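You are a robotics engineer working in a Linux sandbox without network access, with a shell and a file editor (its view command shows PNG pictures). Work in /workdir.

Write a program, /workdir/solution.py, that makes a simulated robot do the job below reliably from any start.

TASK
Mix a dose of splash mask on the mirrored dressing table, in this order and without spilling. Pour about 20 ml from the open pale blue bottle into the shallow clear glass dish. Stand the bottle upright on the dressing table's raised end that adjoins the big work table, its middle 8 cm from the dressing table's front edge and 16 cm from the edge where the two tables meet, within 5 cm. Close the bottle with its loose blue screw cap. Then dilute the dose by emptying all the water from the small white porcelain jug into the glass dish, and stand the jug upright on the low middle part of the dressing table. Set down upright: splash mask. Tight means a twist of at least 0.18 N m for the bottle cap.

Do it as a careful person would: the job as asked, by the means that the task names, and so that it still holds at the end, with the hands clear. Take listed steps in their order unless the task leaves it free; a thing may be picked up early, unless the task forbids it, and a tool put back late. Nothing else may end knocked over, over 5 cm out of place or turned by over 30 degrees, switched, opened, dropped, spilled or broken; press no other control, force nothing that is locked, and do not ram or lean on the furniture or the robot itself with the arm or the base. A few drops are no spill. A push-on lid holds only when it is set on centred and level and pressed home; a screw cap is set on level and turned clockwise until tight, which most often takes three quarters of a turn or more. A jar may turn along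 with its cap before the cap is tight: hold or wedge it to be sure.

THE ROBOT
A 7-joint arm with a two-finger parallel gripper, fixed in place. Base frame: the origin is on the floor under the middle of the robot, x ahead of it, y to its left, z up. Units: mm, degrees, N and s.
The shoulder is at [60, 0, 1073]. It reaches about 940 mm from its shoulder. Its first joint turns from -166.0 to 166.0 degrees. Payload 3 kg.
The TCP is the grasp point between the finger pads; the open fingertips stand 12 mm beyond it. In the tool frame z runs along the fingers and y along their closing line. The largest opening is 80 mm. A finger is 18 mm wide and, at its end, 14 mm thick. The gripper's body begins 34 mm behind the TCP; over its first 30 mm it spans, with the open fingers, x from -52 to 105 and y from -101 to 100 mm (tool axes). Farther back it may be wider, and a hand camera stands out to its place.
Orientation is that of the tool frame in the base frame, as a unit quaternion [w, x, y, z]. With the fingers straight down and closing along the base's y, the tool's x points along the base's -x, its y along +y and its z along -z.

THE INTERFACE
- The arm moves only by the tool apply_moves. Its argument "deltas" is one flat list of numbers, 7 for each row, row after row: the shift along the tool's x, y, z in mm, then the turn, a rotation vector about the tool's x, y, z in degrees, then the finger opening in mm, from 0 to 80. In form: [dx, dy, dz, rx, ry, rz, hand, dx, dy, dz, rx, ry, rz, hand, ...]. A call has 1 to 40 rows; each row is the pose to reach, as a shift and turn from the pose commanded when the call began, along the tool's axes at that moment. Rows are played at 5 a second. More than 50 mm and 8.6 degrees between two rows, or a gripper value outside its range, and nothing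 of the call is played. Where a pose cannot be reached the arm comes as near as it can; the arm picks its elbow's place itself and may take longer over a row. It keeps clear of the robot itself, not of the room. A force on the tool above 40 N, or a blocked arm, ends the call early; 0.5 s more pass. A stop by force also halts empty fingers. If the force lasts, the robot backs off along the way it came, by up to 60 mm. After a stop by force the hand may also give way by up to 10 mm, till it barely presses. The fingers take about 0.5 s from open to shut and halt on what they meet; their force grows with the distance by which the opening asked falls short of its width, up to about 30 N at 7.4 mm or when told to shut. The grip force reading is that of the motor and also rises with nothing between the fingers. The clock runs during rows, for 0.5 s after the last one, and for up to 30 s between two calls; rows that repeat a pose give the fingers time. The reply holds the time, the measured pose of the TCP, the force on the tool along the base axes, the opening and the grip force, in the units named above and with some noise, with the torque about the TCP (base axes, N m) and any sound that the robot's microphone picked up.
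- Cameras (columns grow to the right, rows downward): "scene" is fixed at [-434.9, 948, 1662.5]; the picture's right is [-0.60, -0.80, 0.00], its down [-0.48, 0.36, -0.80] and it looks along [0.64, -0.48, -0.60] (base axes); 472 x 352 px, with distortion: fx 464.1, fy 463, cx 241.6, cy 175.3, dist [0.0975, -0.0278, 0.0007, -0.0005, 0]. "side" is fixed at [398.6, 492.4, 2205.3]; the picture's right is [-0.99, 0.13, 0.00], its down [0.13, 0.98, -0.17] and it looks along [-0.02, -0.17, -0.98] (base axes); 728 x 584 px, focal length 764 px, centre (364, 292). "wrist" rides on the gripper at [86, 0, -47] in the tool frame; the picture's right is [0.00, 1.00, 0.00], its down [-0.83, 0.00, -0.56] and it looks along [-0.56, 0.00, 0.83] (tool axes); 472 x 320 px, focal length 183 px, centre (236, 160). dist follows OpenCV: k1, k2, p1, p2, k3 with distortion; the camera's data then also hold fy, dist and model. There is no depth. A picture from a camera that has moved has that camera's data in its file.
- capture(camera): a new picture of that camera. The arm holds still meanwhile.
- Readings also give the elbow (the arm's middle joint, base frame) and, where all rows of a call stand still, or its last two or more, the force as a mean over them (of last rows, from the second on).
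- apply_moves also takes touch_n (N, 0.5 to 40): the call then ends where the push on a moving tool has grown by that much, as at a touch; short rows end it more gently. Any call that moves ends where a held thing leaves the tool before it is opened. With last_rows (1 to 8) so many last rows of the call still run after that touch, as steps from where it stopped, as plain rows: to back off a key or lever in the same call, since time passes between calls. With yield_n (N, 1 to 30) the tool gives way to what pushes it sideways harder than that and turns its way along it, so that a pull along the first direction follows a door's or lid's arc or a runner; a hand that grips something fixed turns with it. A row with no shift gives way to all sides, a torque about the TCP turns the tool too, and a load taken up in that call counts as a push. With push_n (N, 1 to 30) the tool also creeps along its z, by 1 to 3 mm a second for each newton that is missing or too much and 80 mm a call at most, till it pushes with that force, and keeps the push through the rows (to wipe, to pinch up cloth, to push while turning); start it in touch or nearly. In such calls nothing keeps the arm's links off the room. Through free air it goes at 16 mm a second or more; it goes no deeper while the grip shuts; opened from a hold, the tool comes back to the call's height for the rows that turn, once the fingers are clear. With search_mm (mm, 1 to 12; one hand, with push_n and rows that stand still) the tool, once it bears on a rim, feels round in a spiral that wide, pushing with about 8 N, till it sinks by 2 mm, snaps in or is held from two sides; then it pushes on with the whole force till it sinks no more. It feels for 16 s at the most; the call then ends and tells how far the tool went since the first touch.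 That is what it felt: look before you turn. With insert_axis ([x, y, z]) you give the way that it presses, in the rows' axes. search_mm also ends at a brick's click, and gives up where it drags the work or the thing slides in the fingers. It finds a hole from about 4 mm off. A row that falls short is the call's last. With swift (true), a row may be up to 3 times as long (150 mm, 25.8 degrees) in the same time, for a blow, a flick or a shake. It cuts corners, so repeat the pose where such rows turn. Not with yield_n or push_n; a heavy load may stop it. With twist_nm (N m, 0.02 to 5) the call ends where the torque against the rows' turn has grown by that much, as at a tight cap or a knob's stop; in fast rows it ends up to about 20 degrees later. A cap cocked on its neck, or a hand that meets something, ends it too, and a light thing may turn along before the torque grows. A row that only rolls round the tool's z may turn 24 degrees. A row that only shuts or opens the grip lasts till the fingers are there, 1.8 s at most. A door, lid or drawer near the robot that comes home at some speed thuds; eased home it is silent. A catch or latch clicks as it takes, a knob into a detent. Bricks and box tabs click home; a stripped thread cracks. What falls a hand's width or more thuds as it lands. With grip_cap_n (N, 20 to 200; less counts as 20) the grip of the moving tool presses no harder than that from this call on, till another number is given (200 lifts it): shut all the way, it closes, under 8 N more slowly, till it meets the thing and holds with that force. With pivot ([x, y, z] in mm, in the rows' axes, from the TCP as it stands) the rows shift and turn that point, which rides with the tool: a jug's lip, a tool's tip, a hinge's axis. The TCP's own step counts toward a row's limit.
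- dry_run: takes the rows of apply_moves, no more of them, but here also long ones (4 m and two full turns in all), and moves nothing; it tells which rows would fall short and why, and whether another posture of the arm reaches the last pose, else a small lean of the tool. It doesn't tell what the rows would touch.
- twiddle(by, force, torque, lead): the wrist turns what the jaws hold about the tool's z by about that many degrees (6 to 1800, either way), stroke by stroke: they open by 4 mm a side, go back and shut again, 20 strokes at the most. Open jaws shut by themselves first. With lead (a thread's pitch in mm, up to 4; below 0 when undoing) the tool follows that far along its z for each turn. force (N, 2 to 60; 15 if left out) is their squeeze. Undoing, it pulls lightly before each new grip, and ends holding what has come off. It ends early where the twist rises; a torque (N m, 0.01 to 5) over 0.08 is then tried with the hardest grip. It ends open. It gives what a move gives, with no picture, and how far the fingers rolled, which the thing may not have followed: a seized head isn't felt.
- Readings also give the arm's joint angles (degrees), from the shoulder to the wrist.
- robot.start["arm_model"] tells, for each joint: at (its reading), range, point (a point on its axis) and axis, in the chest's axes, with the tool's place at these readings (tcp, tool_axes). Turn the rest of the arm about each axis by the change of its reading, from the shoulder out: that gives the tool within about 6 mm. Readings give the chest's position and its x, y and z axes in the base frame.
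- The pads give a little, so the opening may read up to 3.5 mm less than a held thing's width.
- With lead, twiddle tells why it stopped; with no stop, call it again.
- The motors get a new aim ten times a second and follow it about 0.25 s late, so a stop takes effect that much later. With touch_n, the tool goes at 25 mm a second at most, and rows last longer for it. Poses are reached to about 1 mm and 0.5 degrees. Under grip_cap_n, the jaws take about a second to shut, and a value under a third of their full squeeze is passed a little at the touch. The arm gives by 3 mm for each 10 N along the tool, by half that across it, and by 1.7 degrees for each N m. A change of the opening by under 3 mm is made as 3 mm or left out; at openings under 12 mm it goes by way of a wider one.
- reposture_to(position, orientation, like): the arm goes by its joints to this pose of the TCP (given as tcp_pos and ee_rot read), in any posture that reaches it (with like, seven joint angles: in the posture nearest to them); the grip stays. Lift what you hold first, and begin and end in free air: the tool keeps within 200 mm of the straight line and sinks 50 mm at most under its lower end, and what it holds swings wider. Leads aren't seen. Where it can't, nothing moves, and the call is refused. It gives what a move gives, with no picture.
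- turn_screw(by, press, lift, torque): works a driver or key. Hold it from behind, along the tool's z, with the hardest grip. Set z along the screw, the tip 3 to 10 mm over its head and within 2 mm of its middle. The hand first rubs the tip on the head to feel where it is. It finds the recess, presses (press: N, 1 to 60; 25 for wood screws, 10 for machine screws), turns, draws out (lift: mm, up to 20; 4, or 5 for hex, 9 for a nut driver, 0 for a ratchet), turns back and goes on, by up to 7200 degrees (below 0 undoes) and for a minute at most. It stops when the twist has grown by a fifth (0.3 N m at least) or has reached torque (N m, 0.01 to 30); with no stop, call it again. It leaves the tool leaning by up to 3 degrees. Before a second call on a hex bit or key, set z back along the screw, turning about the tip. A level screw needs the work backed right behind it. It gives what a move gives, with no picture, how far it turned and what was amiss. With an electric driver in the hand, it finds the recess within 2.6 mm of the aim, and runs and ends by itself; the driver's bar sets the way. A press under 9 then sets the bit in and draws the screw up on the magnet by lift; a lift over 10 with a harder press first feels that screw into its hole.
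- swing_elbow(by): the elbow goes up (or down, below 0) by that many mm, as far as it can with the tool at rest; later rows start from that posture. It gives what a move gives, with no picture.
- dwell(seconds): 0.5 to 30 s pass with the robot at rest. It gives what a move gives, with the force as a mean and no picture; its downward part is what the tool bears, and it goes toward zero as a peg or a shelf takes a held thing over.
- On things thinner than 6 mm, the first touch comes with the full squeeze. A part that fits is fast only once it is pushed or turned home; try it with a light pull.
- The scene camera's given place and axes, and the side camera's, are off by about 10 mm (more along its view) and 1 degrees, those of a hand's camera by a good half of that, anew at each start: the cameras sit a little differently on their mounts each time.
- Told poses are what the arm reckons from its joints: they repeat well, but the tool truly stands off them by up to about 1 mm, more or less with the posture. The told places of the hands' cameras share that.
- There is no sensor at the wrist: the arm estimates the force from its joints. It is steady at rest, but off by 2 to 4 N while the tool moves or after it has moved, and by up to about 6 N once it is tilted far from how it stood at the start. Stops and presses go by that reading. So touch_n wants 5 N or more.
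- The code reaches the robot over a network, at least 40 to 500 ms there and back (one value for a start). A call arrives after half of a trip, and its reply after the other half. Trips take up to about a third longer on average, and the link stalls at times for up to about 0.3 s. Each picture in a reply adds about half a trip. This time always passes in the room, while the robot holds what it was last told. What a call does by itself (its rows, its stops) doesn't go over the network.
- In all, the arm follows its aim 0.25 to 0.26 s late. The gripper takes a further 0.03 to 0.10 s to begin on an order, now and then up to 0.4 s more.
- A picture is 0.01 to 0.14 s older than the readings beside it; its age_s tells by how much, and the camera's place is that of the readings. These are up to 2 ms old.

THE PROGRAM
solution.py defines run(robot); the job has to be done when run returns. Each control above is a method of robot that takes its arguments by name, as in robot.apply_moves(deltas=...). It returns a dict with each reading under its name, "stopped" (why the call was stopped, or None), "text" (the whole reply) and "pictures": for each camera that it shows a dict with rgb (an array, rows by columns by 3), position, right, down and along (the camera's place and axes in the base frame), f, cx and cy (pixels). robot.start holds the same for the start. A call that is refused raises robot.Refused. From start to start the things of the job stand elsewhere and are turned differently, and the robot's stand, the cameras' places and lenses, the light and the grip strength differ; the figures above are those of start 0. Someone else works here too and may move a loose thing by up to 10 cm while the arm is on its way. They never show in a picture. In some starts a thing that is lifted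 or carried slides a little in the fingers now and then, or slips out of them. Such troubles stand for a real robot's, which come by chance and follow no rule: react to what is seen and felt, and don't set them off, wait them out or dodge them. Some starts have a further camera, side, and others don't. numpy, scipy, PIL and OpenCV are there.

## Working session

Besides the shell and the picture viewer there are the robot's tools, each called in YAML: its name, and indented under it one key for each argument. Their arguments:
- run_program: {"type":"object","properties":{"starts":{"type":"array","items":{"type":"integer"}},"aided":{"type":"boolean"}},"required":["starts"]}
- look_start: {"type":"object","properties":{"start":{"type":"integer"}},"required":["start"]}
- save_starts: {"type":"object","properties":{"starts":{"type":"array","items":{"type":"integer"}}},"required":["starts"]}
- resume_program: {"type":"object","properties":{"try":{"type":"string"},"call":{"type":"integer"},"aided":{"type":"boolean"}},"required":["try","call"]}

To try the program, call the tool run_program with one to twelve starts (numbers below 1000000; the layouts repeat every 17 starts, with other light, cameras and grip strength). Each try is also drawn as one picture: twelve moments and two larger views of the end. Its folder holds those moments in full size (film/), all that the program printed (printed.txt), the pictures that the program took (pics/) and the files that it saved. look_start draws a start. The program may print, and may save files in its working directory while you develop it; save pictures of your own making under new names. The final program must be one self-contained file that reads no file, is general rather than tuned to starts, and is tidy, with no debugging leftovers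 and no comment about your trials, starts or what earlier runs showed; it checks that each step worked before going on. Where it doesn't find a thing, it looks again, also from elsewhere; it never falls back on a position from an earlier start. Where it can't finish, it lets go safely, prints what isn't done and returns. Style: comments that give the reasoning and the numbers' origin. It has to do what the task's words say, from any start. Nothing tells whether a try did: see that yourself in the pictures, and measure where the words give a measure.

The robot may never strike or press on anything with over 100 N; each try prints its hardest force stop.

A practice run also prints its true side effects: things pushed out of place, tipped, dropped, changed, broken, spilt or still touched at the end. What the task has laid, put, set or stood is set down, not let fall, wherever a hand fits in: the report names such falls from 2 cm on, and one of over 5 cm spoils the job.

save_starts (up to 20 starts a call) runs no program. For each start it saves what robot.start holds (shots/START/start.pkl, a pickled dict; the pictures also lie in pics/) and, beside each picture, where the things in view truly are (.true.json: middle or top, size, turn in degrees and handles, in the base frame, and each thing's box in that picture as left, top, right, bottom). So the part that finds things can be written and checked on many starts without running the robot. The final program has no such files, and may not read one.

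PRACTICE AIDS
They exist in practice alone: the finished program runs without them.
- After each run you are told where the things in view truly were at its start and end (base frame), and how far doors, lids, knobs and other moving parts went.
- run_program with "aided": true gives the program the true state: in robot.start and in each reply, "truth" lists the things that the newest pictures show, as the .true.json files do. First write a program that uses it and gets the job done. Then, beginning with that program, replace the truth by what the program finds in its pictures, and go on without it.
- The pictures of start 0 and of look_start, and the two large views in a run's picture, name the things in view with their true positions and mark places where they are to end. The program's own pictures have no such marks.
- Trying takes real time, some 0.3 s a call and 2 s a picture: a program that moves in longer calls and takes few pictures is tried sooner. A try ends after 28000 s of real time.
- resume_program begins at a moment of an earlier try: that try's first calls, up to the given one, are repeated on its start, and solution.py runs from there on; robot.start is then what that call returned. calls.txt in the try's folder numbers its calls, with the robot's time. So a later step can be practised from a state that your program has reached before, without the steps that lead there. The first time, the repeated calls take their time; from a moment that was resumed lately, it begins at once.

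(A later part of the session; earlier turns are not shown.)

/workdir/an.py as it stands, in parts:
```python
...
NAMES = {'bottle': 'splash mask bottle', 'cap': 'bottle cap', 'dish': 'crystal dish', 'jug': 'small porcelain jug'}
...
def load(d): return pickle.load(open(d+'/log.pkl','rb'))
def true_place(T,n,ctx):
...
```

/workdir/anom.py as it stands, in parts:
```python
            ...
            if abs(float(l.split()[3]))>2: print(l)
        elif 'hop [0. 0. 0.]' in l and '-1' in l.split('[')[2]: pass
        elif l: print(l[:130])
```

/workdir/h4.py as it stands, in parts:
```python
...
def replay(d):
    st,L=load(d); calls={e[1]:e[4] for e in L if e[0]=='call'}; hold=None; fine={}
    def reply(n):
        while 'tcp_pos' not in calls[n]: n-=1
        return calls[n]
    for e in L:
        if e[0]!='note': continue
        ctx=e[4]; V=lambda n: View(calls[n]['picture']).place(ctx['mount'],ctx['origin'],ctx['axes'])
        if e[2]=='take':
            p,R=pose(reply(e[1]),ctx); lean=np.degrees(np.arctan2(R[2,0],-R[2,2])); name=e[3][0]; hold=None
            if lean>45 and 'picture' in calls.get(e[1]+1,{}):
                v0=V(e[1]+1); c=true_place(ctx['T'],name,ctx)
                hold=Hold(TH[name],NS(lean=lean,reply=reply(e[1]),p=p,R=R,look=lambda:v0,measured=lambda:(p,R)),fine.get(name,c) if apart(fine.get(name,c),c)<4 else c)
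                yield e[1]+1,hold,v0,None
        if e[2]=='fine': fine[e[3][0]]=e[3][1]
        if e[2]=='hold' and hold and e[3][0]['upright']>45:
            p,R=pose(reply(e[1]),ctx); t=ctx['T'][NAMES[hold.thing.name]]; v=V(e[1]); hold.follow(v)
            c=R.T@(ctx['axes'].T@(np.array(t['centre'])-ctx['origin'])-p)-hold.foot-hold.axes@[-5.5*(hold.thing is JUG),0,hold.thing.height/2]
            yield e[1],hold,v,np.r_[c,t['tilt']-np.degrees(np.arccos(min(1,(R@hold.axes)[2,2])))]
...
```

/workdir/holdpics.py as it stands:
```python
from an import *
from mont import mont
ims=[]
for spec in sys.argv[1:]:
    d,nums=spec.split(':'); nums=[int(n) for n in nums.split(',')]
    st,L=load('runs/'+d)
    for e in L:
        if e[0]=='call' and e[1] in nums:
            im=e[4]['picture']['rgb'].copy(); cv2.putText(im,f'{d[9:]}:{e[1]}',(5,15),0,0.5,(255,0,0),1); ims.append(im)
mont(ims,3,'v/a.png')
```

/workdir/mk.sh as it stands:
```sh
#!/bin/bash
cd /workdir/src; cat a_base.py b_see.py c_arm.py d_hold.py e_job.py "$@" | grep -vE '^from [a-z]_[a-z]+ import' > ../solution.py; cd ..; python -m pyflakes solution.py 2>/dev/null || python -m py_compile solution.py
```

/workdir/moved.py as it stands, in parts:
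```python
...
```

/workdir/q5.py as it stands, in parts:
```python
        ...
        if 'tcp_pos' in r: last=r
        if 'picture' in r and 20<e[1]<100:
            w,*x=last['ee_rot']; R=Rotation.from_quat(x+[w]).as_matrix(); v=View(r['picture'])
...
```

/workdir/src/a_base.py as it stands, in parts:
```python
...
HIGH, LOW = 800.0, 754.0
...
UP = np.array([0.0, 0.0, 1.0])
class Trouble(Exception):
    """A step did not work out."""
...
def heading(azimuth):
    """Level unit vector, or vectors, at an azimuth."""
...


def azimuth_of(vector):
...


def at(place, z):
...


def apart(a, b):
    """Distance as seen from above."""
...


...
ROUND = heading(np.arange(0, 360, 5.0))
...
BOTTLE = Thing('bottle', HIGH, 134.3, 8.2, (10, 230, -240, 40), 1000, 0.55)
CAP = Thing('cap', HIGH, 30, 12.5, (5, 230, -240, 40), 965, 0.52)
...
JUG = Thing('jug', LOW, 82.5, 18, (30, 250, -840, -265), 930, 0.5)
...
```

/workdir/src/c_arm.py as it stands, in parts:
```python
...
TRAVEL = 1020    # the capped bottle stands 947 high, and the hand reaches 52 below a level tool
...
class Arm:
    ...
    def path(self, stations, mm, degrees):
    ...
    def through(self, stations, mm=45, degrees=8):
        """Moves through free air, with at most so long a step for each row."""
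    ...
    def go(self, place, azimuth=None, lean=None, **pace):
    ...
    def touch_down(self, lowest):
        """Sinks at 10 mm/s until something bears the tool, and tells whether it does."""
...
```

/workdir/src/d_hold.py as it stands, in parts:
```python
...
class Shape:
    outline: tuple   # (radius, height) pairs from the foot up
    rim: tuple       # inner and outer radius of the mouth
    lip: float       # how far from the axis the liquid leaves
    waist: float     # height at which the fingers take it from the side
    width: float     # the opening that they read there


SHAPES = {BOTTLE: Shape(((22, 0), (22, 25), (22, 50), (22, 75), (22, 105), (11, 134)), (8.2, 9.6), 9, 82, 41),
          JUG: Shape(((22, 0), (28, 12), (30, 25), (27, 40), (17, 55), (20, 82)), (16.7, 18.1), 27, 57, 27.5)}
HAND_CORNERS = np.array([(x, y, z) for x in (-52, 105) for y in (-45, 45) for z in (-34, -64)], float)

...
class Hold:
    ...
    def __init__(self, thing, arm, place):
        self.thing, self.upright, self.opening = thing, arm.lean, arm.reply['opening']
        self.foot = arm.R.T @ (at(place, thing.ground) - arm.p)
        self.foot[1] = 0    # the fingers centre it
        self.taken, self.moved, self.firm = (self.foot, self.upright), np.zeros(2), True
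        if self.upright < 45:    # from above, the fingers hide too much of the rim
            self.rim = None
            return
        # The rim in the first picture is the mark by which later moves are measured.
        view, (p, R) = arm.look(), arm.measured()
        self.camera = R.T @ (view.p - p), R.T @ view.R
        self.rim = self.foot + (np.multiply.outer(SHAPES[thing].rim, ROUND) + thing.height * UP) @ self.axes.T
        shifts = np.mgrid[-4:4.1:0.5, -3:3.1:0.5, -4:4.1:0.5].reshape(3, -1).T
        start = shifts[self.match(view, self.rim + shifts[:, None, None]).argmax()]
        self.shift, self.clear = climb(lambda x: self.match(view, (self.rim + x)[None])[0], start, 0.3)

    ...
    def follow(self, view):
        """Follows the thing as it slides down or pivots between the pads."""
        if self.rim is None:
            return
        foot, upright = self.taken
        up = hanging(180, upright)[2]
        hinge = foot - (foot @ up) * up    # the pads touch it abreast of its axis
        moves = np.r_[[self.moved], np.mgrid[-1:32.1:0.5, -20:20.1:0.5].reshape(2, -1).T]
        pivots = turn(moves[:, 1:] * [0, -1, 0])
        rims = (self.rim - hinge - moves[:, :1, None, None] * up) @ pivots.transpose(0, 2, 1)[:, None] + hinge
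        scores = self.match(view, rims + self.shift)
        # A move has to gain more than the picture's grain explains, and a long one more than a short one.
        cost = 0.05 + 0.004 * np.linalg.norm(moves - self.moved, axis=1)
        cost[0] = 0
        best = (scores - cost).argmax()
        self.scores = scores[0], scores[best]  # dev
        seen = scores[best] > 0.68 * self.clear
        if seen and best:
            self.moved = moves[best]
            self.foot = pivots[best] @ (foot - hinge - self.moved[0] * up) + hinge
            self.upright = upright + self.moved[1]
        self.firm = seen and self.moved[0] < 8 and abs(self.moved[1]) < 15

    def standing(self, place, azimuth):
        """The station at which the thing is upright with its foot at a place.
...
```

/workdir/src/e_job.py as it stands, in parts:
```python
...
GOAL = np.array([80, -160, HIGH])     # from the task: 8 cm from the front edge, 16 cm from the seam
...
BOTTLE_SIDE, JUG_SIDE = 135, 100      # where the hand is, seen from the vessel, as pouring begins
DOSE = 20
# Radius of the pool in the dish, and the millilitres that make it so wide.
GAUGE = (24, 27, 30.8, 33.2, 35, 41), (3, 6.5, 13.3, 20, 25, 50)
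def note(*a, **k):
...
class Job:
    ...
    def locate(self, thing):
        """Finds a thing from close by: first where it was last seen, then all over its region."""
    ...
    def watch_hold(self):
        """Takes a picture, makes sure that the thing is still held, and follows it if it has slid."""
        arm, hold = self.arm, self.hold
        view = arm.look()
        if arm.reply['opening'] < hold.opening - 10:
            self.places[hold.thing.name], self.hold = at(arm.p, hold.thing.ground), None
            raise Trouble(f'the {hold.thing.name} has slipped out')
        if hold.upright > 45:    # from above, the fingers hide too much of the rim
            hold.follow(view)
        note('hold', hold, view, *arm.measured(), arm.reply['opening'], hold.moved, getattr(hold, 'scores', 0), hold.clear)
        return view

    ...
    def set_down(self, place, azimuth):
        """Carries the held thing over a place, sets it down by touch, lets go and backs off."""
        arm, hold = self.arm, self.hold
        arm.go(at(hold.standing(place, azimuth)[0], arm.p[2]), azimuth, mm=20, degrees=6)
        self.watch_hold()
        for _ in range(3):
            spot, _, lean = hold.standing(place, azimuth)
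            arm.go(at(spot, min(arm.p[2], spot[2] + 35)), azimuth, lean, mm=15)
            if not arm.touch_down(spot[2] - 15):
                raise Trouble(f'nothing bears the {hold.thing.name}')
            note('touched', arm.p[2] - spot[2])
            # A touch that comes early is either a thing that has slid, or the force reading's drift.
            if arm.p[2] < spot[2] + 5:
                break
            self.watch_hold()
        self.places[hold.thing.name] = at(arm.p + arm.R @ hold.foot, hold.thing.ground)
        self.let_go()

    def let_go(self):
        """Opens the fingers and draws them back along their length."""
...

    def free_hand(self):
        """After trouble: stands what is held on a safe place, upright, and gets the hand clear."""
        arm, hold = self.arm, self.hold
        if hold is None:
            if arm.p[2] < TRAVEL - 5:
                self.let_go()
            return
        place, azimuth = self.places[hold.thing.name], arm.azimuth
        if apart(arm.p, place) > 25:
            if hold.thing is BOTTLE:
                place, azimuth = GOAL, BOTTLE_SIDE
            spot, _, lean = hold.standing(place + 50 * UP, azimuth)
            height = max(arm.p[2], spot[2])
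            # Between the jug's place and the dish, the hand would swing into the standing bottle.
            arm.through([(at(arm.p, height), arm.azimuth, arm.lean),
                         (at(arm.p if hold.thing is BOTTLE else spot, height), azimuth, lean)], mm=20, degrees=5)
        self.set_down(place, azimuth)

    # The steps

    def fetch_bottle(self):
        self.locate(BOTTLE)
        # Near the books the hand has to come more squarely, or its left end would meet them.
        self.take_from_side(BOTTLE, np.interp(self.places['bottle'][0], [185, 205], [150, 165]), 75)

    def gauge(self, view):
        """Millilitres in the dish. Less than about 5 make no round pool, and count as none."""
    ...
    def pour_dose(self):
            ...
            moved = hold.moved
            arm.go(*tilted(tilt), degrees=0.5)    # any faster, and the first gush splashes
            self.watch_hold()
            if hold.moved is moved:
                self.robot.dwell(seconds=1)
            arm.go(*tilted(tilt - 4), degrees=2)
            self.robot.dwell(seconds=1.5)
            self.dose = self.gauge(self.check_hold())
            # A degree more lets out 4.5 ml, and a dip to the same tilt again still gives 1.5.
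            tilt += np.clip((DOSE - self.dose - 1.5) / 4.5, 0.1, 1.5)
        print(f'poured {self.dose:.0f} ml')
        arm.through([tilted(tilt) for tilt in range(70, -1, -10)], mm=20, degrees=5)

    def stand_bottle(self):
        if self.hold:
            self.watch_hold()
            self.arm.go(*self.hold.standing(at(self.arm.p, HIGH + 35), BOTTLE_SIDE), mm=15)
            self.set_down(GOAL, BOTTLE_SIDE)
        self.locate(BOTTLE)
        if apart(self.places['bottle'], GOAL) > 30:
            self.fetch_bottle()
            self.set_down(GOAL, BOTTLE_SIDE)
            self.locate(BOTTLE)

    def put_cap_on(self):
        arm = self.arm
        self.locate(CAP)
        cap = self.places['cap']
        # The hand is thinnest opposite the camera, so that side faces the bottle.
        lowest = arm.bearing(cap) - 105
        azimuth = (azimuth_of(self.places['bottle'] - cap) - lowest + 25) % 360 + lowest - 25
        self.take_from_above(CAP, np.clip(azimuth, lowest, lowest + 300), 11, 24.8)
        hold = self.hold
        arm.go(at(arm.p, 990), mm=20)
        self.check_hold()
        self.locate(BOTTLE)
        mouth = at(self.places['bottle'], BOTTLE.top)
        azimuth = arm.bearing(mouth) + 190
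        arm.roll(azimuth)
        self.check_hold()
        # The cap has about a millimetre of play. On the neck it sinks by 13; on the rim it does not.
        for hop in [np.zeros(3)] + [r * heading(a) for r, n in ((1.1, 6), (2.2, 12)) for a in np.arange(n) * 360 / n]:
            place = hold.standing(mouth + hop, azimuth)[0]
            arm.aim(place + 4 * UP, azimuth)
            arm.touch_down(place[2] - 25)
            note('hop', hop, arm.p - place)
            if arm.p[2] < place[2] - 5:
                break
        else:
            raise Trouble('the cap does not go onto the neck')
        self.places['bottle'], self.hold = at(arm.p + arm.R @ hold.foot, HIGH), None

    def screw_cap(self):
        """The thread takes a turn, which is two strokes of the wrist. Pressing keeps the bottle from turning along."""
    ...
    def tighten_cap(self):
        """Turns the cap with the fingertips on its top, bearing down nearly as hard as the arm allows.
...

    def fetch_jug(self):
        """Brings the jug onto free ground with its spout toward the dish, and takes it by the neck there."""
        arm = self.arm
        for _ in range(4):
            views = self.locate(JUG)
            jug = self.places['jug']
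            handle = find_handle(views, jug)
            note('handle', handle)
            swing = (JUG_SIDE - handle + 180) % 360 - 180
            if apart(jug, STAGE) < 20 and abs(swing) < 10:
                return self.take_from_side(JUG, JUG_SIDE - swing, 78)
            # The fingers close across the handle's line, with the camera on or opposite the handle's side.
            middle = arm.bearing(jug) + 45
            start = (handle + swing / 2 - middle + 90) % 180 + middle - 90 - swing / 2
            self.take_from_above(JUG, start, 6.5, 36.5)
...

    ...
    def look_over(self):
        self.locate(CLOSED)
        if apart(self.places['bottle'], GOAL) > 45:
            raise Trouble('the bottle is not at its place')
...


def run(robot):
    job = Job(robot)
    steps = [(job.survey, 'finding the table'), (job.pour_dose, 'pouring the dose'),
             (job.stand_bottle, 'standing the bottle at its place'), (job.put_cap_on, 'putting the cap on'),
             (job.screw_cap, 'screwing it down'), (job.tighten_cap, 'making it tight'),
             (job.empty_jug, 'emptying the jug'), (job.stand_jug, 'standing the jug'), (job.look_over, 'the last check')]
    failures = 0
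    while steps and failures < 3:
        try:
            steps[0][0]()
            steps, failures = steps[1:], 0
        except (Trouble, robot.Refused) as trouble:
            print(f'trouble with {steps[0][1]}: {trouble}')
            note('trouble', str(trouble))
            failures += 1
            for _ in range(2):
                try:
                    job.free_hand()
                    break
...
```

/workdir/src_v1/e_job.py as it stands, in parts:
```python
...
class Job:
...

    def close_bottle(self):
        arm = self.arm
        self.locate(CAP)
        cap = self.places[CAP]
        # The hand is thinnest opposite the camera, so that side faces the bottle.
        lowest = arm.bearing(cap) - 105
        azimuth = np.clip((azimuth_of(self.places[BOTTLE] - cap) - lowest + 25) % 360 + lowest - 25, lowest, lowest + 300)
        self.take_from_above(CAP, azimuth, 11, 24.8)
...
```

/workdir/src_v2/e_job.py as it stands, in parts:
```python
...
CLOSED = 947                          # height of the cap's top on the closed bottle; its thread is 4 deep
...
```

```bash
cd /workdir && python moved.py '03*' 2>&1 | sed 's/gold beaded ring[^,]*,\?//g' | cut -c1-200; for r in 032_start14 032_start15 032_start1 031_start3 031_start14; do python an.py $r pool; done; python an.py 032_start14 hold | sed -n 5,18p
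```

```text
runs/030_start0 [' '
runs/030_start1 []
runs/030_start2 []
runs/030_start3 ['crystal dish call 45 t 89.7 by [-62. -10.   0.] hand 107 (last seen 44)', 'crystal dish call 49 t 96.8 by [-1. -2. 10.] hand 90 (last seen 48)']
runs/030_start5 []
runs/030_start7 [' '
runs/031_start14 []
runs/031_start3 [' '
runs/032_start1 [' '
runs/032_start14 [' ' '
runs/032_start15 [' ' ' ' ' '
runs/032_start16 []
== runs/032_start14
62 108s pool 76.00 37.81 0.20 36.72
68 118s pool 77.50 24.56 0.30 3.65
74 128s pool 79.00 29.05 0.62 10.17
79 136s pool 80.50 29.02 0.64 10.11
85 146s pool 82.00 35.76 0.62 28.18
276 425s pool 80.50 41.28 0.55 50.00
== runs/032_start15
64 101s pool 76.00 32.87 0.26 19.08
70 110s pool 77.50 33.56 0.31 21.00
76 119s pool 79.00 26.62 0.73 6.06
82 128s pool 80.50 29.66 0.66 11.27
88 136s pool 82.00 32.55 0.73 18.19
94 144s pool 82.10 33.51 0.74 20.87
308 412s pool 78.00 41.19 0.64 50.00
== runs/032_start1
62 120s pool 76.00 33.95 0.26 22.08
68 131s pool 77.50 35.59 0.25 27.45
74 142s pool 79.00 36.21 0.35 30.04
80 152s pool 80.50 27.05 0.68 6.59
86 163s pool 82.00 29.95 0.64 11.77
92 174s pool 83.50 32.67 0.65 18.52
282 484s pool 78.00 40.47 0.79 47.79
== runs/031_start3
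89 160s pool 80.00 31.85 0.24 0
95 170s pool 81.50 35.63 0.24 0
101 180s pool 83.00 37.06 0.24 0
107 190s pool 84.50 27.09 0.71 6.66
113 200s pool 86.00 30.81 0.59 13.32
119 210s pool 87.15 33.11 0.63 19.76
310 512s pool 65 38.82 0.48
312 517s pool 0 24.00 0.00
== runs/031_start14
58 98s pool 80.00 28.62 0.21 0
64 107s pool 81.50 26.96 0.61 6.46
70 117s pool 83.00 29.78 0.57 11.47
76 126s pool 84.50 32.47 0.55 17.96
82 135s pool 84.62 33.48 0.52 20.78
54 94s hold bottle true-belief [-0.4 -0.2 -0.7] tilt 60 belief 59.7 open 41.4 [0. 0.] [0.79 0.79] 0.81
56 96s hold bottle true-belief [-0.2 -0.4 -0.8] tilt 70 belief 70.0 open 41.4 [0. 0.] [0.79 0.79] 0.81
58 102s hold bottle true-belief [-0.7  0.  -0.9] tilt 80 belief 79.7 open 41.4 [0. 0.] [0.78 0.79] 0.81
62 108s hold bottle true-belief [-0.4 -0.5 -0.3] tilt 76 belief 76.0 open 41.4 [0. 0.] [0.78 0.78] 0.81
64 112s hold bottle true-belief [-0.2 -0.1 -0.9] tilt 81 belief 81.1 open 41.4 [0. 0.] [0.78 0.79] 0.81
68 118s hold bottle true-belief [-0.4 -0.3 -1.3] tilt 77 belief 77.5 open 41.4 [0. 0.] [0.78 0.79] 0.81
70 122s hold bottle true-belief [-0.2  0.1 -0.2] tilt 83 belief 82.7 open 41.4 [0. 0.] [0.75 0.76] 0.81
74 128s hold bottle true-belief [ 0.  -0.6 -0.5] tilt 79 belief 78.9 open 41.4 [0. 0.] [0.75 0.76] 0.81
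76 132s hold bottle true-belief [-1.6  0.2 -0.6] tilt 81 belief 80.6 open 41.2 [-1.  -3.5] [0.33 0.78] 0.81
79 136s hold bottle true-belief [-1.7  0.  -0.5] tilt 81 belief 80.6 open 41.2 [-1.  -3.5] [0.79 0.79] 0.81
81 140s hold bottle true-belief [-1.2 -0.4 -0.9] tilt 86 belief 85.8 open 41.2 [-1.  -3.5] [0.69 0.69] 0.81
85 146s hold bottle true-belief [-1.7  0.   0. ] tilt 82 belief 81.8 open 41.2 [-1.  -3.5] [0.73 0.73] 0.81
87 152s hold bottle true-belief [-1.8  0.1 -0.5] tilt 1 belief 0.3 open 41.2 [-1.  -3.5] [0.78 0.78] 0.81
90 157s hold bottle true-belief [-1.7 -0.5 -0.8] tilt 1 belief 0.2 open 41.2 [-1.  -3.5] [0.77 0.78] 0.81
```

```bash
cd /workdir && for p in '027*' '028*' '03*'; do python an.py "$p" hold hop 2>/dev/null | grep -E '^==|hold cap|hop' | cut -c1-75 | awk '/^==/{printf "\n%s",$2; next}{printf " | %s", substr($0, index($0,$3))}' | sed 's/hold cap true-belief//g; s/belief [0-9.]*//g; s/open [0-9.]*//g; s/hop \[0. 0. 0.\]/hop/'; done; cat slide2.py
```

```text
runs/027_start1 |  [-1.2 -0.3  0. ] tilt 0    |  [-1.   0.2 -0.3] tilt 0    |  [-0.7  1.2  0. ] tilt 0    | hop [  0.5   0.8 -13.3]
runs/027_start2 |  [-0.1 -0.4 -0. ] tilt 0    |  [-0.1  0.4 -0.7] tilt 0    |  [-0.2 -0.2  0.2] tilt 0    | hop [ -0.1   0.7 -13.2]
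runs/027_start3 |  [0.1 0.3 0.2] tilt 1    |  [-0.2  0.  -0.4] tilt 1    |  [ 0.9  0.4 -0. ] tilt 0    | hop [  0.6  -0.9 -13.2]
runs/027_start5 |  [-0.6  0.7 -0. ] tilt 0    |  [-0.8 -0.4  0.5] tilt 0    |  [-0.2  0.2 -0.7] tilt 1    | hop [  0.8   0.1 -13.4]
runs/027_start6 |  [ 0.9 -0.1 -0.2] tilt 0    |  [ 0.9 -0.6  0. ] tilt 0    |  [-0.1 -0.9 -0.1] tilt 0    | hop [  0.    0.3 -13.5]
runs/027_start7 |  [-0.4 -0.3 -0. ] tilt 0    |  [-0.6  0.4 -0.2] tilt 0    |  [-0.3  0.4 -0.5] tilt 1    | hop [  0.7  -0.5 -13.3]
runs/028_start10 |  [-0.7  0.2 -0. ] tilt 0    |  [-0.7 -0.2  0.1] tilt 0    |  [-0.6  0.3  0.4] tilt 0    | hop [  0.3  -0.3 -13.2]
runs/028_start11 |  [-1.7  0.2  0.1] tilt 1    |  [-1.4  0.5  0.1] tilt 1    |  [-0.7  1.8  0.6] tilt 1    | hop [  0.2  -0.5 -13.1]
runs/028_start12 |  [-0.4  1.1  0.2] tilt 0    |  [-0.   0.5 -0.4] tilt 0    |  [ 0.6  0.5 -0.3] tilt 0    | hop [ -0.2   0.3 -13.1]
runs/028_start13 |  [ 0.1 -0.  -0. ] tilt 0 nan   |  [-0.   0.   0.4] tilt 0 nan   |  [-0.4  0.3  0.1] tilt 0    | hop [  0.4   0.5 -13.3]
runs/028_start8 |  [ 0.1 -0.5 -0.1] tilt 0    |  [-0.1 -0.   0. ] tilt 0    |  [ 0.  -0.   0.2] tilt 0    | hop [  0.6  -0.1 -13.5]
runs/028_start9 |  [-1.3  0.3  0. ] tilt 0    |  [-0.8  0.1 -0.1] tilt 0    |  [-0.7  1.  -0.4] tilt 0    | hop [  0.1  -0.  -13.5]
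runs/030_start0
runs/030_start1
runs/030_start2
runs/030_start3
runs/030_start5
runs/030_start7
runs/031_start14
runs/031_start3 |  [-0.3 -0.2 -0.5] tilt 1 nan   |  [0.1 0.  0.1] tilt 1 nan  [0. |  [ 0.4  0.5 -0.6] tilt 1    | hop [  0.2   0.6 -13.4]
runs/032_start1 |  [-0.3  0.  -0.6] tilt 0    |  [ 0.1 -0.3 -0.7] tilt 0    |  [0.3 0.3 0.2] tilt 1   [0. | hop [  0.1   0.6 -13.5]
runs/032_start14 |  [ 0.4  0.  -0.1] tilt 0    |  [ 0.4  0.4 -1.2] tilt 0    |  [ 0.5 -0.3 -0.5] tilt 0    | hop [ -0.1   1.3 -13.8]
runs/032_start15 |  [-0.3  0.2 -0.3] tilt 0    |  [ 0.3 -0.2  0.2] tilt 0    |  [-0.  -0.3 -0.4] tilt 0    | hop [  0.    0.6 -13.2]
runs/032_start16from an import *
for d in sorted(sum([glob.glob('runs/'+p) for p in sys.argv[1:]],[])):
    st,L=load(d); ctx=[e[4] for e in L if e[0]=='note'][0]
    takes={e[1]:e[3][0] for e in L if e[0]=='note' and e[2]=='take'}; held=None; last=None
    for e in L:
        if e[0]!='call': continue
        r=e[4]
        if 'tcp_pos' not in r: continue
        p,R=pose(r,ctx)
        if e[1] in takes: held=takes[e[1]]; o=r['opening']; prev=None; n0=e[1]; t0=r['clock']
        if held and r['opening']>o+8: held=None
        t=r['truth'].get(NAMES[held]) if held else None
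        if t:
            c=R.T@(ctx['axes'].T@(np.array(t['centre'])-ctx['origin'])-p); lean=np.degrees(np.arctan2(R[2,0],-R[2,2]))
            if prev is None: l0=lean
            cur=np.r_[c,t['tilt']-abs(l0-lean)]
            if prev is not None and (abs(cur-prev)[:3].max()>2.4 or abs(cur-prev)[3]>2.4):
                print(d[5:],held,'call',e[1],'(+%d, %.0f-%.0fs)'%(e[1]-n0,last[2]-t0,r['clock']-t0),'d',cur-prev,'tcp',last[0],'->',p,'lean %.0f->%.0f'%(last[1],lean),'open',o,r['opening'],'gf',r['grasp_force'])
            prev=cur; last=p,lean,r['clock']
```

```bash
cd /workdir && python an.py 032_start15 take hold | grep -E 'take|cap|jug' | cut -c1-70 | head -12; python an.py 032_start14 take hold | grep -E 'take|cap|jug' | cut -c1-70 | head -8
```

```text
47 77s take bottle 41.40
126 196s take cap 24.60
129 197s hold cap true-belief [-0.3  0.2 -0.3] tilt 0 belief 0.4 open 
131 200s hold cap true-belief [ 0.3 -0.2  0.2] tilt 0 belief 0.4 open 
140 209s hold cap true-belief [-0.  -0.3 -0.4] tilt 0 belief 0.1 open 
246 329s take jug 36.30
249 331s hold jug true-belief [-0.1 -0.2 10.8] tilt 1 belief 0.3 open 
252 337s hold jug true-belief [-0.1  0.  10.9] tilt 0 belief 0.2 open 
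255 340s hold jug true-belief [-0.1  0.1 10.8] tilt 0 belief 0.2 open 
258 342s hold jug true-belief [-0.3  0.2 10.8] tilt 0 belief 0.2 open 
261 345s hold jug true-belief [-0.4  0.2 10.8] tilt 0 belief 0.1 open 
279 372s take jug 27.30
45 82s take bottle 41.40
116 201s take cap 24.60
119 203s hold cap true-belief [ 0.4  0.  -0.1] tilt 0 belief 0.2 open 
121 206s hold cap true-belief [ 0.4  0.4 -1.2] tilt 0 belief 0.2 open 
130 216s hold cap true-belief [ 0.5 -0.3 -0.5] tilt 0 belief 0.1 open 
220 338s take jug 36.80
223 340s hold jug true-belief [0.2 0.1 0.1] tilt 1 belief 0.2 open 36.
226 345s hold jug true-belief [ 0.3  0.3 -0. ] tilt 1 belief 0.2 open 
```

```bash
cd /workdir && python holdpics.py 032_start15:127,131,140,247,249,252 032_start14:117,130,221
```

```text
(no output)
```

View /workdir/v/a.png

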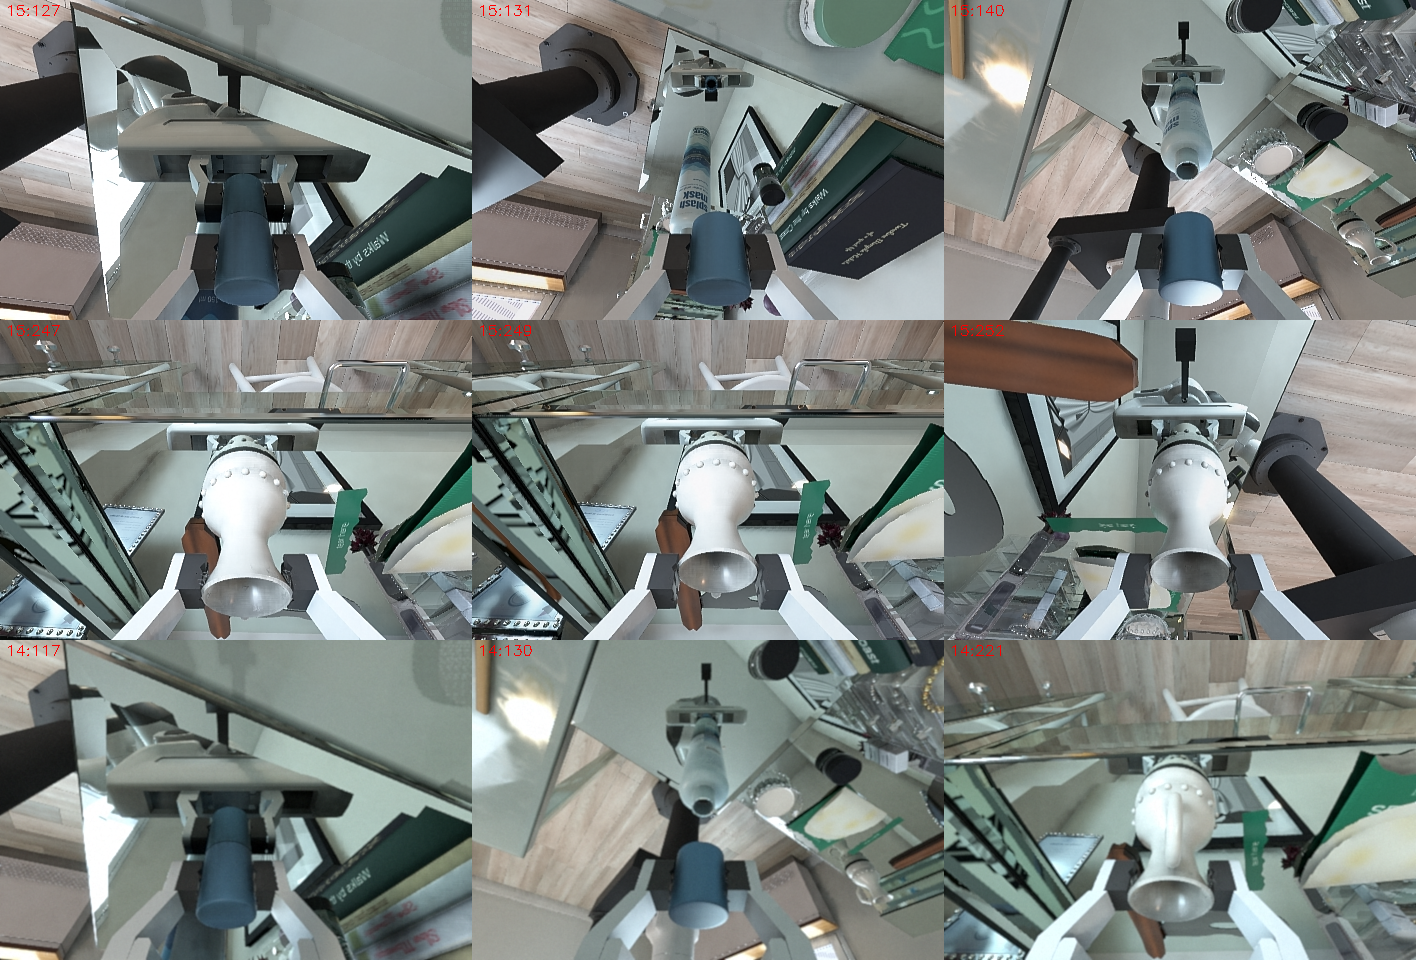

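```bash
cd /workdir && python - <<'E'
p='src/d_hold.py'; s=open(p).read()
s=s.replace('''        if self.upright < 45:    # from above, the fingers hide too much of the rim
            self.rim = None
            return
''','')
s=s.replace('''        if self.rim is None:
            return
''','')
s=s.replace("np.multiply.outer(SHAPES[thing].rim, ROUND)","np.multiply.outer(RIMS[thing], ROUND)")
s=s.replace("    rim: tuple       # inner and outer radius of the mouth\n","").replace(" (8.2, 9.6), 9,"," 9,").replace(" (16.7, 18.1), 27,"," 27,")
s=s.replace("HAND_CORNERS =","RIMS = {BOTTLE: (8.2, 9.6), JUG: (16.7, 18.1), CAP: (12.3, 12.6)}    # radii of the upper edge's two sides\nHAND_CORNERS =",1)
s=s.replace("        moves = np.r_[[self.moved], np.mgrid[-1:32.1:0.5, -20:20.1:0.5].reshape(2, -1).T]","        swing = 20 if upright > 45 else 0    # held from above, it hangs plumb\n        moves = np.r_[[self.moved], np.mgrid[-1:32.1:0.5, -swing:swing + 0.1:0.5].reshape(2, -1).T]")
open(p,'w').write(s)
p='h4.py'; s=open(p).read()
s=s.replace("if lean>45 and 'picture'","if 'picture'").replace(" and e[3][0]['upright']>45","")
s=s.replace("-5.5*(hold.thing is JUG),0,","-5.5*(hold.thing is JUG and hold.upright>45),0,")
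open(p,'w').write(s)
E
cat > h7.py <<'E'
from h4 import *
for d in sorted(sum([glob.glob('runs/'+p) for p in sys.argv[1:]],[])):
    s=d[5:]
    for n,h,v,err in replay(d):
        if h.upright>45: continue
        if err is None: s+=f'\n   {h.thing.name} clear {h.clear:.2f} shift {h.shift}:'; continue
        s+=f' {n}: m{h.moved[0]} e{err[2]:.1f} {h.scores[0]:.2f}/{h.scores[1]:.2f}'+('' if h.firm else ' LOOSE')
    print(s)
E
python h7.py '027*' '028*' '031*' '032*'
```

```text
027_start1
   cap clear 0.68 shift [ 3.7 -0.5 -2.5]: 78: m0.0 e0.0 0.68/0.68 80: m0.0 e-0.3 0.68/0.68 89: m0.0 e0.0 0.61/0.61
027_start2
   cap clear 0.69 shift [ 5.1  1.4 -2.6]: 81: m0.0 e-0.0 0.69/0.69 83: m0.0 e-0.7 0.69/0.69 92: m0.0 e0.2 0.65/0.65
   jug clear 0.74 shift [ 3.4  1.2 -2.2]: 174: m0.0 e0.2 0.74/0.74 176: m0.0 e0.0 0.73/0.73 180: m0.0 e0.3 0.69/0.69
027_start3
   cap clear 0.69 shift [-0.9 -1.1 -0.4]: 80: m0.0 e-0.0 0.69/0.69 82: m0.0 e-0.6 0.69/0.69 91: m0.0 e-0.2 0.69/0.69
027_start5
   cap clear 0.67 shift [ 3.9 -0.9 -2.7]: 80: m0.0 e-0.0 0.67/0.67 82: m0.0 e0.5 0.65/0.65 91: m0.0 e-0.7 0.60/0.60
   jug clear 0.66 shift [ 2.5  0.5 -1.5]: 176: m0.0 e0.2 0.66/0.66 178: m0.0 e0.5 0.69/0.69 182: m0.0 e0.4 0.66/0.66
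027_start6
   cap clear 0.68 shift [ 4.5  1.  -2. ]: 80: m0.0 e0.0 0.68/0.68 82: m0.0 e0.2 0.66/0.66 91: m0.0 e0.1 0.61/0.61
   jug clear 0.69 shift [ 0.9 -0.1 -1.4]: 169: m0.0 e0.3 0.69/0.69 171: m0.0 e0.6 0.67/0.67 174: m0.0 e0.5 0.69/0.69
027_start7
   cap clear 0.66 shift [ 5.   0.9 -1.9]: 79: m0.0 e-0.0 0.66/0.66 81: m0.0 e-0.2 0.66/0.66 90: m0.0 e-0.5 0.62/0.62
   jug clear 0.73 shift [ 2.1 -1.5 -1.5]: 196: m0.0 e0.3 0.73/0.73 198: m0.0 e-0.1 0.67/0.67 201: m0.0 e-0.1 0.68/0.68
028_start10
   cap clear 0.71 shift [ 2.   0.  -1.1]: 79: m0.0 e-0.0 0.71/0.71 81: m0.0 e0.1 0.71/0.71 90: m0.0 e0.4 0.69/0.69
   jug clear 0.80 shift [ 3.   0.1 -2.5]: 183: m0.0 e0.3 0.80/0.80 185: m0.0 e0.6 0.74/0.74 189: m0.0 e0.3 0.74/0.74
028_start11
   cap clear 0.71 shift [ 6.1  1.1 -1. ]: 79: m0.0 e0.0 0.71/0.71 81: m0.0 e0.0 0.63/0.63 90: m0.0 e0.5 0.61/0.61
   jug clear 0.64 shift [ 2.4  1.6 -0.1]: 212: m0.0 e0.3 0.64/0.64 214: m0.0 e0.3 0.63/0.63 217: m5.5 e4.7 0.48/0.59
   jug clear 0.65 shift [ 2.3  0.5 -0.5]: 252: m0.0 e0.3 0.65/0.65 254: m0.0 e1.0 0.68/0.68 257: m0.0 e0.8 0.68/0.68
028_start12
   cap clear 0.68 shift [ 2.  -1.3 -1.5]: 81: m0.0 e-0.0 0.68/0.68 83: m0.0 e-0.6 0.71/0.71 92: m0.0 e-0.5 0.71/0.71
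   jug clear 0.75 shift [ 2.8  0.5 -1.6]: 223: m0.0 e0.3 0.75/0.75 225: m0.0 e-0.0 0.75/0.75 229: m0.0 e0.2 0.70/0.70
028_start13
   cap clear 0.70 shift [ 3.6 -1.9 -1.6]: 81: m0.0 e-0.0 0.70/0.70 83: m0.0 e0.4 0.69/0.69 92: m0.0 e0.1 0.65/0.65
   jug clear 0.68 shift [ 4.1 -0.7 -1.1]: 187: m0.0 e0.3 0.68/0.68 189: m0.0 e0.1 0.68/0.68 192: m10.0 e0.1 0.47/0.70 LOOSE
028_start8
   cap clear 0.70 shift [-1.9 -0.6  1.4]: 79: m0.0 e0.0 0.70/0.70 81: m0.0 e0.1 0.72/0.72 90: m0.0 e0.3 0.78/0.78
   jug clear 0.71 shift [ 3.5  0.9 -0.8]: 181: m0.0 e0.3 0.71/0.71 183: m0.0 e0.1 0.69/0.69 186: m2.0 e0.5 0.52/0.67
   jug clear 0.71 shift [ 2.2  0.6 -0.5]: 220: m0.0 e0.3 0.71/0.71 222: m0.0 e-0.2 0.71/0.71 225: m0.0 e0.4 0.71/0.71
028_start9
   cap clear 0.70 shift [-0.4 -1.1 -0.1]: 81: m0.0 e0.0 0.70/0.70 83: m0.0 e-0.1 0.69/0.69 92: m0.0 e-0.4 0.70/0.70
   jug clear 0.74 shift [ 4.8  0.2 -1.4]: 236: m0.0 e0.3 0.74/0.74 238: m0.0 e-0.2 0.70/0.70 242: m0.0 e0.1 0.69/0.69
031_start14
031_start3
   cap clear 0.68 shift [-2.4 -0.9 -0.1]: 155: m0.0 e-0.2 0.67/0.67 157: m0.0 e0.4 0.71/0.71 166: m0.0 e-0.3 0.71/0.71
   jug clear 0.62 shift [ 5.6 -0.3 -2.4]: 259: m0.0 e0.2 0.63/0.63 262: m0.0 e0.3 0.66/0.66
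032_start1
   cap clear 0.68 shift [ 4.6 -0.5 -2.8]: 129: m0.0 e-0.4 0.64/0.64 131: m0.0 e-0.5 0.66/0.66 140: m0.0 e0.4 0.60/0.60
   jug clear 0.67 shift [ 3.6 -1.4 -1.7]: 230: m0.0 e0.7 0.68/0.68 233: m0.0 e-0.0 0.69/0.69
032_start14
   cap clear 0.67 shift [-1.   0.6  0.5]: 119: m0.0 e0.4 0.67/0.67 121: m0.0 e-0.7 0.73/0.73 130: m0.0 e0.0 0.73/0.73
   jug clear 0.69 shift [ 3.1  1.4 -1.5]: 223: m0.0 e0.3 0.69/0.69 226: m0.0 e0.2 0.63/0.63
032_start15
   cap clear 0.70 shift [ 3.8 -0.9 -0.9]: 129: m0.0 e-0.2 0.66/0.66 131: m0.0 e0.3 0.67/0.67 140: m0.0 e-0.3 0.64/0.64
   jug clear 0.67 shift [ 3.4 -1.4 -0.5]: 249: m10.0 e0.8 0.40/0.70 LOOSE 252: m10.0 e0.9 0.68/0.68 LOOSE 255: m10.0 e0.8 0.70/0.70 LOOSE 258: m10.0 e0.8 0.70/0.70 LOOSE 261: m10.0 e0.8 0.71/0.71 LOOSE
032_start16
```

```bash
cd /workdir && python - <<'E'
p='src/d_hold.py'; s=open(p).read()
s=s.replace("np.mgrid[-4:4.1:0.5, -3:3.1:0.5, -4:4.1:0.5]","np.mgrid[-4:6.1:0.5, -3:3.1:0.5, -4:4.1:0.5]")
s=s.replace("        self.thing, self.upright, self.opening = thing, arm.lean, arm.reply['opening']\n","        self.thing, self.azimuth, self.upright, self.opening = thing, arm.azimuth, arm.lean, arm.reply['opening']\n")
open(p,'w').write(s)
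p='src/e_job.py'; s=open(p).read()
s=s.replace('''        if hold.upright > 45:    # from above, the fingers hide too much of the rim
            hold.follow(view)
''','''        hold.follow(view)
''')
s=s.replace("if not arm.touch_down(spot[2] - 15):","if not arm.touch_down(spot[2] - 40):")
old=s[s.index("    def free_hand"):s.index("    # The steps")]
new='''    def free_hand(self):
        """After trouble: stands what is held on a safe place, upright, and gets the hand clear."""
        arm, hold = self.arm, self.hold
        if hold is None:
            if arm.p[2] < TRAVEL - 5:
                self.let_go()
            return
        place, azimuth = self.places[hold.thing.name], hold.azimuth
        if apart(arm.p, place) > 25:
            if hold.thing is BOTTLE:
                place, azimuth = GOAL, BOTTLE_SIDE
            spot, _, lean = hold.standing(place + 50 * UP, azimuth)
            height = max(arm.p[2] + 20, spot[2])
            # The bottle is righted where it is, over the dish. With anything else the hand
            # first leaves the spot, or it would swing into the standing bottle.
            arm.through([(at(arm.p, height), arm.azimuth, arm.lean),
                         (at(arm.p if hold.thing is BOTTLE else spot, height), azimuth, lean)], mm=20, degrees=5)
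        self.set_down(place, azimuth)

'''
s=s.replace(old,new)
old=s[s.index("            # A degree more lets out"):s.index("        print(f'poured")]
new='''            # A degree more lets out 5 ml, and a dip to the same tilt again still gives 1.5.
            # After a pivot in the fingers the tilt is known to a degree only, so it goes back by that.
            tilt += np.clip((DOSE - self.dose - 1.5) / 5, 0.1, 1.5) if hold.moved is moved else -1
'''
s=s.replace(old,new)
old=s[s.index("    failures = 0\n"):]
new='''    failures = 0
    while steps and failures < 4:
        if attempt(robot, *steps[0]):
            steps, failures = steps[1:], 0
            continue
        failures += 1
        # A step begins anew with an empty hand, or not at all.
        if not any(attempt(robot, job.free_hand, 'freeing the hand') for _ in range(3)) and job.hold:
            print(f'the {job.hold.thing.name} is still in the hand, for there is no safe way to set it down')
            break
    print('not done: ' + ', '.join(name for _, name in steps) if steps else 'done')
'''
s=s.replace(old,new)
s=s.replace('''def run(robot):
''','''def attempt(robot, step, name):
    try:
        step()
        return True
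    except (Trouble, robot.Refused) as trouble:
        print(f'trouble with {name}: {trouble}')
        note('trouble', str(trouble))
        return False


def run(robot):
''')
open(p,'w').write(s)
E
cat src/d_hold.py | sed -n 25,85p; ./mk.sh z_dev.py
```

```text
class Hold:
    """How a thing sits in the fingers: its foot in the tool's frame, and the lean that sets it upright."""

    def __init__(self, thing, arm, place):
        self.thing, self.azimuth, self.upright, self.opening = thing, arm.azimuth, arm.lean, arm.reply['opening']
        self.foot = arm.R.T @ (at(place, thing.ground) - arm.p)
        self.foot[1] = 0    # the fingers centre it
        self.taken, self.moved, self.firm = (self.foot, self.upright), np.zeros(2), True
        # The rim in the first picture is the mark by which later moves are measured.
        view, (p, R) = arm.look(), arm.measured()
        self.camera = R.T @ (view.p - p), R.T @ view.R
        self.rim = self.foot + (np.multiply.outer(RIMS[thing], ROUND) + thing.height * UP) @ self.axes.T
        shifts = np.mgrid[-4:6.1:0.5, -3:3.1:0.5, -4:4.1:0.5].reshape(3, -1).T
        start = shifts[self.match(view, self.rim + shifts[:, None, None]).argmax()]
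        self.shift, self.clear = climb(lambda x: self.match(view, (self.rim + x)[None])[0], start, 0.3)

    @property
    def axes(self):
        """The thing's axes in the tool's frame: x away from the hand, z up."""
        return hanging(180, self.upright).T

    def match(self, view, rims):
        """Both edges of the rim count, for one alone can be taken for the lower end of the neck."""
        view = copy(view)
        view.p, view.R = self.camera
        return (rim_score(view, rims[:, 0], self.thing is BOTTLE) + rim_score(view, rims[:, 1], False)) / 2

    def follow(self, view):
        """Follows the thing as it slides down or pivots between the pads."""
        foot, upright = self.taken
        up = hanging(180, upright)[2]
        hinge = foot - (foot @ up) * up    # the pads touch it abreast of its axis
        swing = 20 if upright > 45 else 0    # held from above, it hangs plumb
        moves = np.r_[[self.moved], np.mgrid[-1:32.1:0.5, -swing:swing + 0.1:0.5].reshape(2, -1).T]
        pivots = turn(moves[:, 1:] * [0, -1, 0])
        rims = (self.rim - hinge - moves[:, :1, None, None] * up) @ pivots.transpose(0, 2, 1)[:, None] + hinge
        scores = self.match(view, rims + self.shift)
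        # A move has to gain more than the picture's grain explains, and a long one more than a short one.
        cost = 0.05 + 0.004 * np.linalg.norm(moves - self.moved, axis=1)
        cost[0] = 0
        best = (scores - cost).argmax()
        self.scores = scores[0], scores[best]  # dev
        seen = scores[best] > 0.68 * self.clear
        if seen and best:
            self.moved = moves[best]
            self.foot = pivots[best] @ (foot - hinge - self.moved[0] * up) + hinge
            self.upright = upright + self.moved[1]
        self.firm = seen and self.moved[0] < 8 and abs(self.moved[1]) < 15

    def standing(self, place, azimuth):
        """The station at which the thing is upright with its foot at a place.

        Past a lean of 85 the wrist would come down on the table, so what is left of a pivot stays.
        """
        lean = min(self.upright, 85)
        return place - hanging(azimuth, lean) @ self.foot, azimuth, lean

    def pouring(self, lip, azimuth, tilt):
        """The lowest safe station at which the vessel is tilted so, with its lip over a place."""
        shape, R = SHAPES[self.thing], hanging(azimuth, self.upright - tilt)
```

```bash
cd /workdir && python - <<'E'
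p='src/e_job.py'; s=open(p).read()
old=s[s.index("    def stand_bottle"):s.index("        # The hand is thinnest")]
new='''    @property
    def goal(self):
        """The bottle's place. It gives way, within what the task allows, if the cap lies too near."""
        cap = self.places['cap']
        return GOAL + np.clip(ELBOW_ROOM + 8 - apart(GOAL, cap), 0, 40) * heading(azimuth_of(GOAL - cap))

    def stand_bottle(self):
        if self.hold:
            self.watch_hold()
            self.arm.go(*self.hold.standing(at(self.arm.p, HIGH + 35), BOTTLE_SIDE), mm=15)
            self.set_down(self.goal, BOTTLE_SIDE)
        self.locate(BOTTLE)
        if apart(self.places['bottle'], self.goal) > 8:
            self.fetch_bottle()
            self.set_down(self.goal, BOTTLE_SIDE)
            self.locate(BOTTLE)

    def put_cap_on(self):
        arm = self.arm
        self.locate(CAP)
        if apart(self.places['cap'], self.places['bottle']) < ELBOW_ROOM:
            self.stand_bottle()
            self.locate(CAP)
        cap = self.places['cap']
        if apart(cap, self.places['bottle']) < ELBOW_ROOM:
            raise Trouble('there is no room for the hand between the cap and the bottle')
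'''
s=s.replace(old,new)
s=s.replace("                place, azimuth = GOAL, BOTTLE_SIDE","                place, azimuth = self.goal, BOTTLE_SIDE")
s=s.replace("DOSE = 20\n","ELBOW_ROOM = 77                       # from the cap to the bottle: 52 of the hand, 22 of the bottle, 3 to spare\nDOSE = 20\n")
s=s.replace("ELBOW_ROOM","HAND_ROOM").replace("HAND_ROOM = 77     ","HAND_ROOM = 77      ")
s=s.replace('''    def fetch_jug(self):''','''    def close_bottle(self):
        if self.arm.hand:    # the cap has been let go of
            self.locate(CLOSED)
        self.screw_cap()
        self.tighten_cap()

    def fetch_jug(self):''')
s=s.replace('''             (job.screw_cap, 'screwing it down'), (job.tighten_cap, 'making it tight'),
             (job.empty_jug, 'emptying the jug'), (job.stand_jug, 'standing the jug'), (job.look_over, 'the last check')]''','''             (job.close_bottle, 'screwing it tight'), (job.empty_jug, 'emptying the jug'),
             (job.stand_jug, 'standing the jug'), (job.look_over, 'the last check')]''')
s=s.replace("GOAL) > 45:","GOAL) > 48:")
open(p,'w').write(s)
E
./mk.sh z_dev.py; python - <<'E'
import json,glob,pickle,numpy as np,sys
sys.path.insert(0,'/workdir')
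from an import *
for d in sorted(glob.glob('/workdir/runs/027*')+glob.glob('/workdir/runs/028*')+glob.glob('/workdir/runs/032*')):
    st,L=load(d); n=[e for e in L if e[0]=='note' and e[2]=='coarse']; ctx=n[0][4]
    P={k:true_place(ctx['T'],k,ctx)[:2] for k in NAMES}
    print(d[-12:],P['bottle'],P['cap'],'%.0f'%apart(P['cap'],(80,-160)),P['dish'],P['jug'])
E
```

```text
s/027_start1 [ 171.4 -213.8] [ 73.6 -65.2] 95 [  79.2 -290. ] [  56.9 -712.1]
s/027_start2 [ 169.2 -154.6] [ 73.2 -35.5] 125 [  84.2 -285.7] [  57.6 -738.4]
s/027_start3 [ 175.5 -219.1] [ 74.5 -65.3] 95 [  99.5 -319.8] [  94.7 -792.2]
s/027_start5 [ 187.6 -179.9] [ 74.6 -41.1] 119 [  85.5 -289.9] [  79.6 -761.7]
s/027_start6 [166.9 -80.8] [ 73.4 -65.8] 94 [  84.9 -316. ] [  76.7 -676. ]
s/027_start7 [169.3 -77.1] [ 76.9 -49.8] 110 [  76.7 -276.9] [  48.5 -691.8]
/028_start10 [ 169.7 -193.5] [ 75.1 -73.1] 87 [  84.7 -323.5] [  66.8 -698.4]
/028_start11 [ 169.9 -193.9] [ 74.6 -74.3] 86 [  69.3 -332.4] [ 191.  -645.9]
/028_start12 [ 169.9 -192.1] [ 75. -72.] 88 [  88.1 -329.3] [  69.3 -740.3]
/028_start13 [ 169.9 -190.6] [ 74.5 -69.7] 91 [  70.2 -320. ] [  74.3 -780.6]
s/028_start8 [ 170.1 -192.8] [ 74.9 -72.9] 87 [  90.3 -350.9] [ 175.1 -812.3]
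s/028_start9 [164.9 -74.3] [ 75.1 -72.1] 88 [  84.8 -322.4] [  67.3 -695.3]
s/032_start1 [ 170.3 -220.6] [ 73.6 -71.2] 89 [  77.6 -296.1] [  52.2 -718.1]
/032_start14 [ 185. -220.] [ 74. -72.] 88 [  71. -326.] [  63.5 -663.6]
/032_start15 [ 171.  -189.7] [ 75.5 -70.3] 90 [  91.3 -350.3] [  76.3 -679.8]
/032_start16 [181.5 -72.7] [ 73.3 -73.3] 87 [  67.4 -295.3] [  72.7 -682.8]
```

```bash
cd /workdir && python - <<'E'
p='src/e_job.py'; s=open(p).read()
s=s.replace('''        if apart(self.places['bottle'], self.goal) > 8:
''','''        bottle = self.places['bottle']
        if apart(bottle, GOAL) > 44 or apart(bottle, self.places['cap']) < HAND_ROOM:
''')
open(p,'w').write(s)
E
./mk.sh z_dev.py
```

```text
(no output)
```

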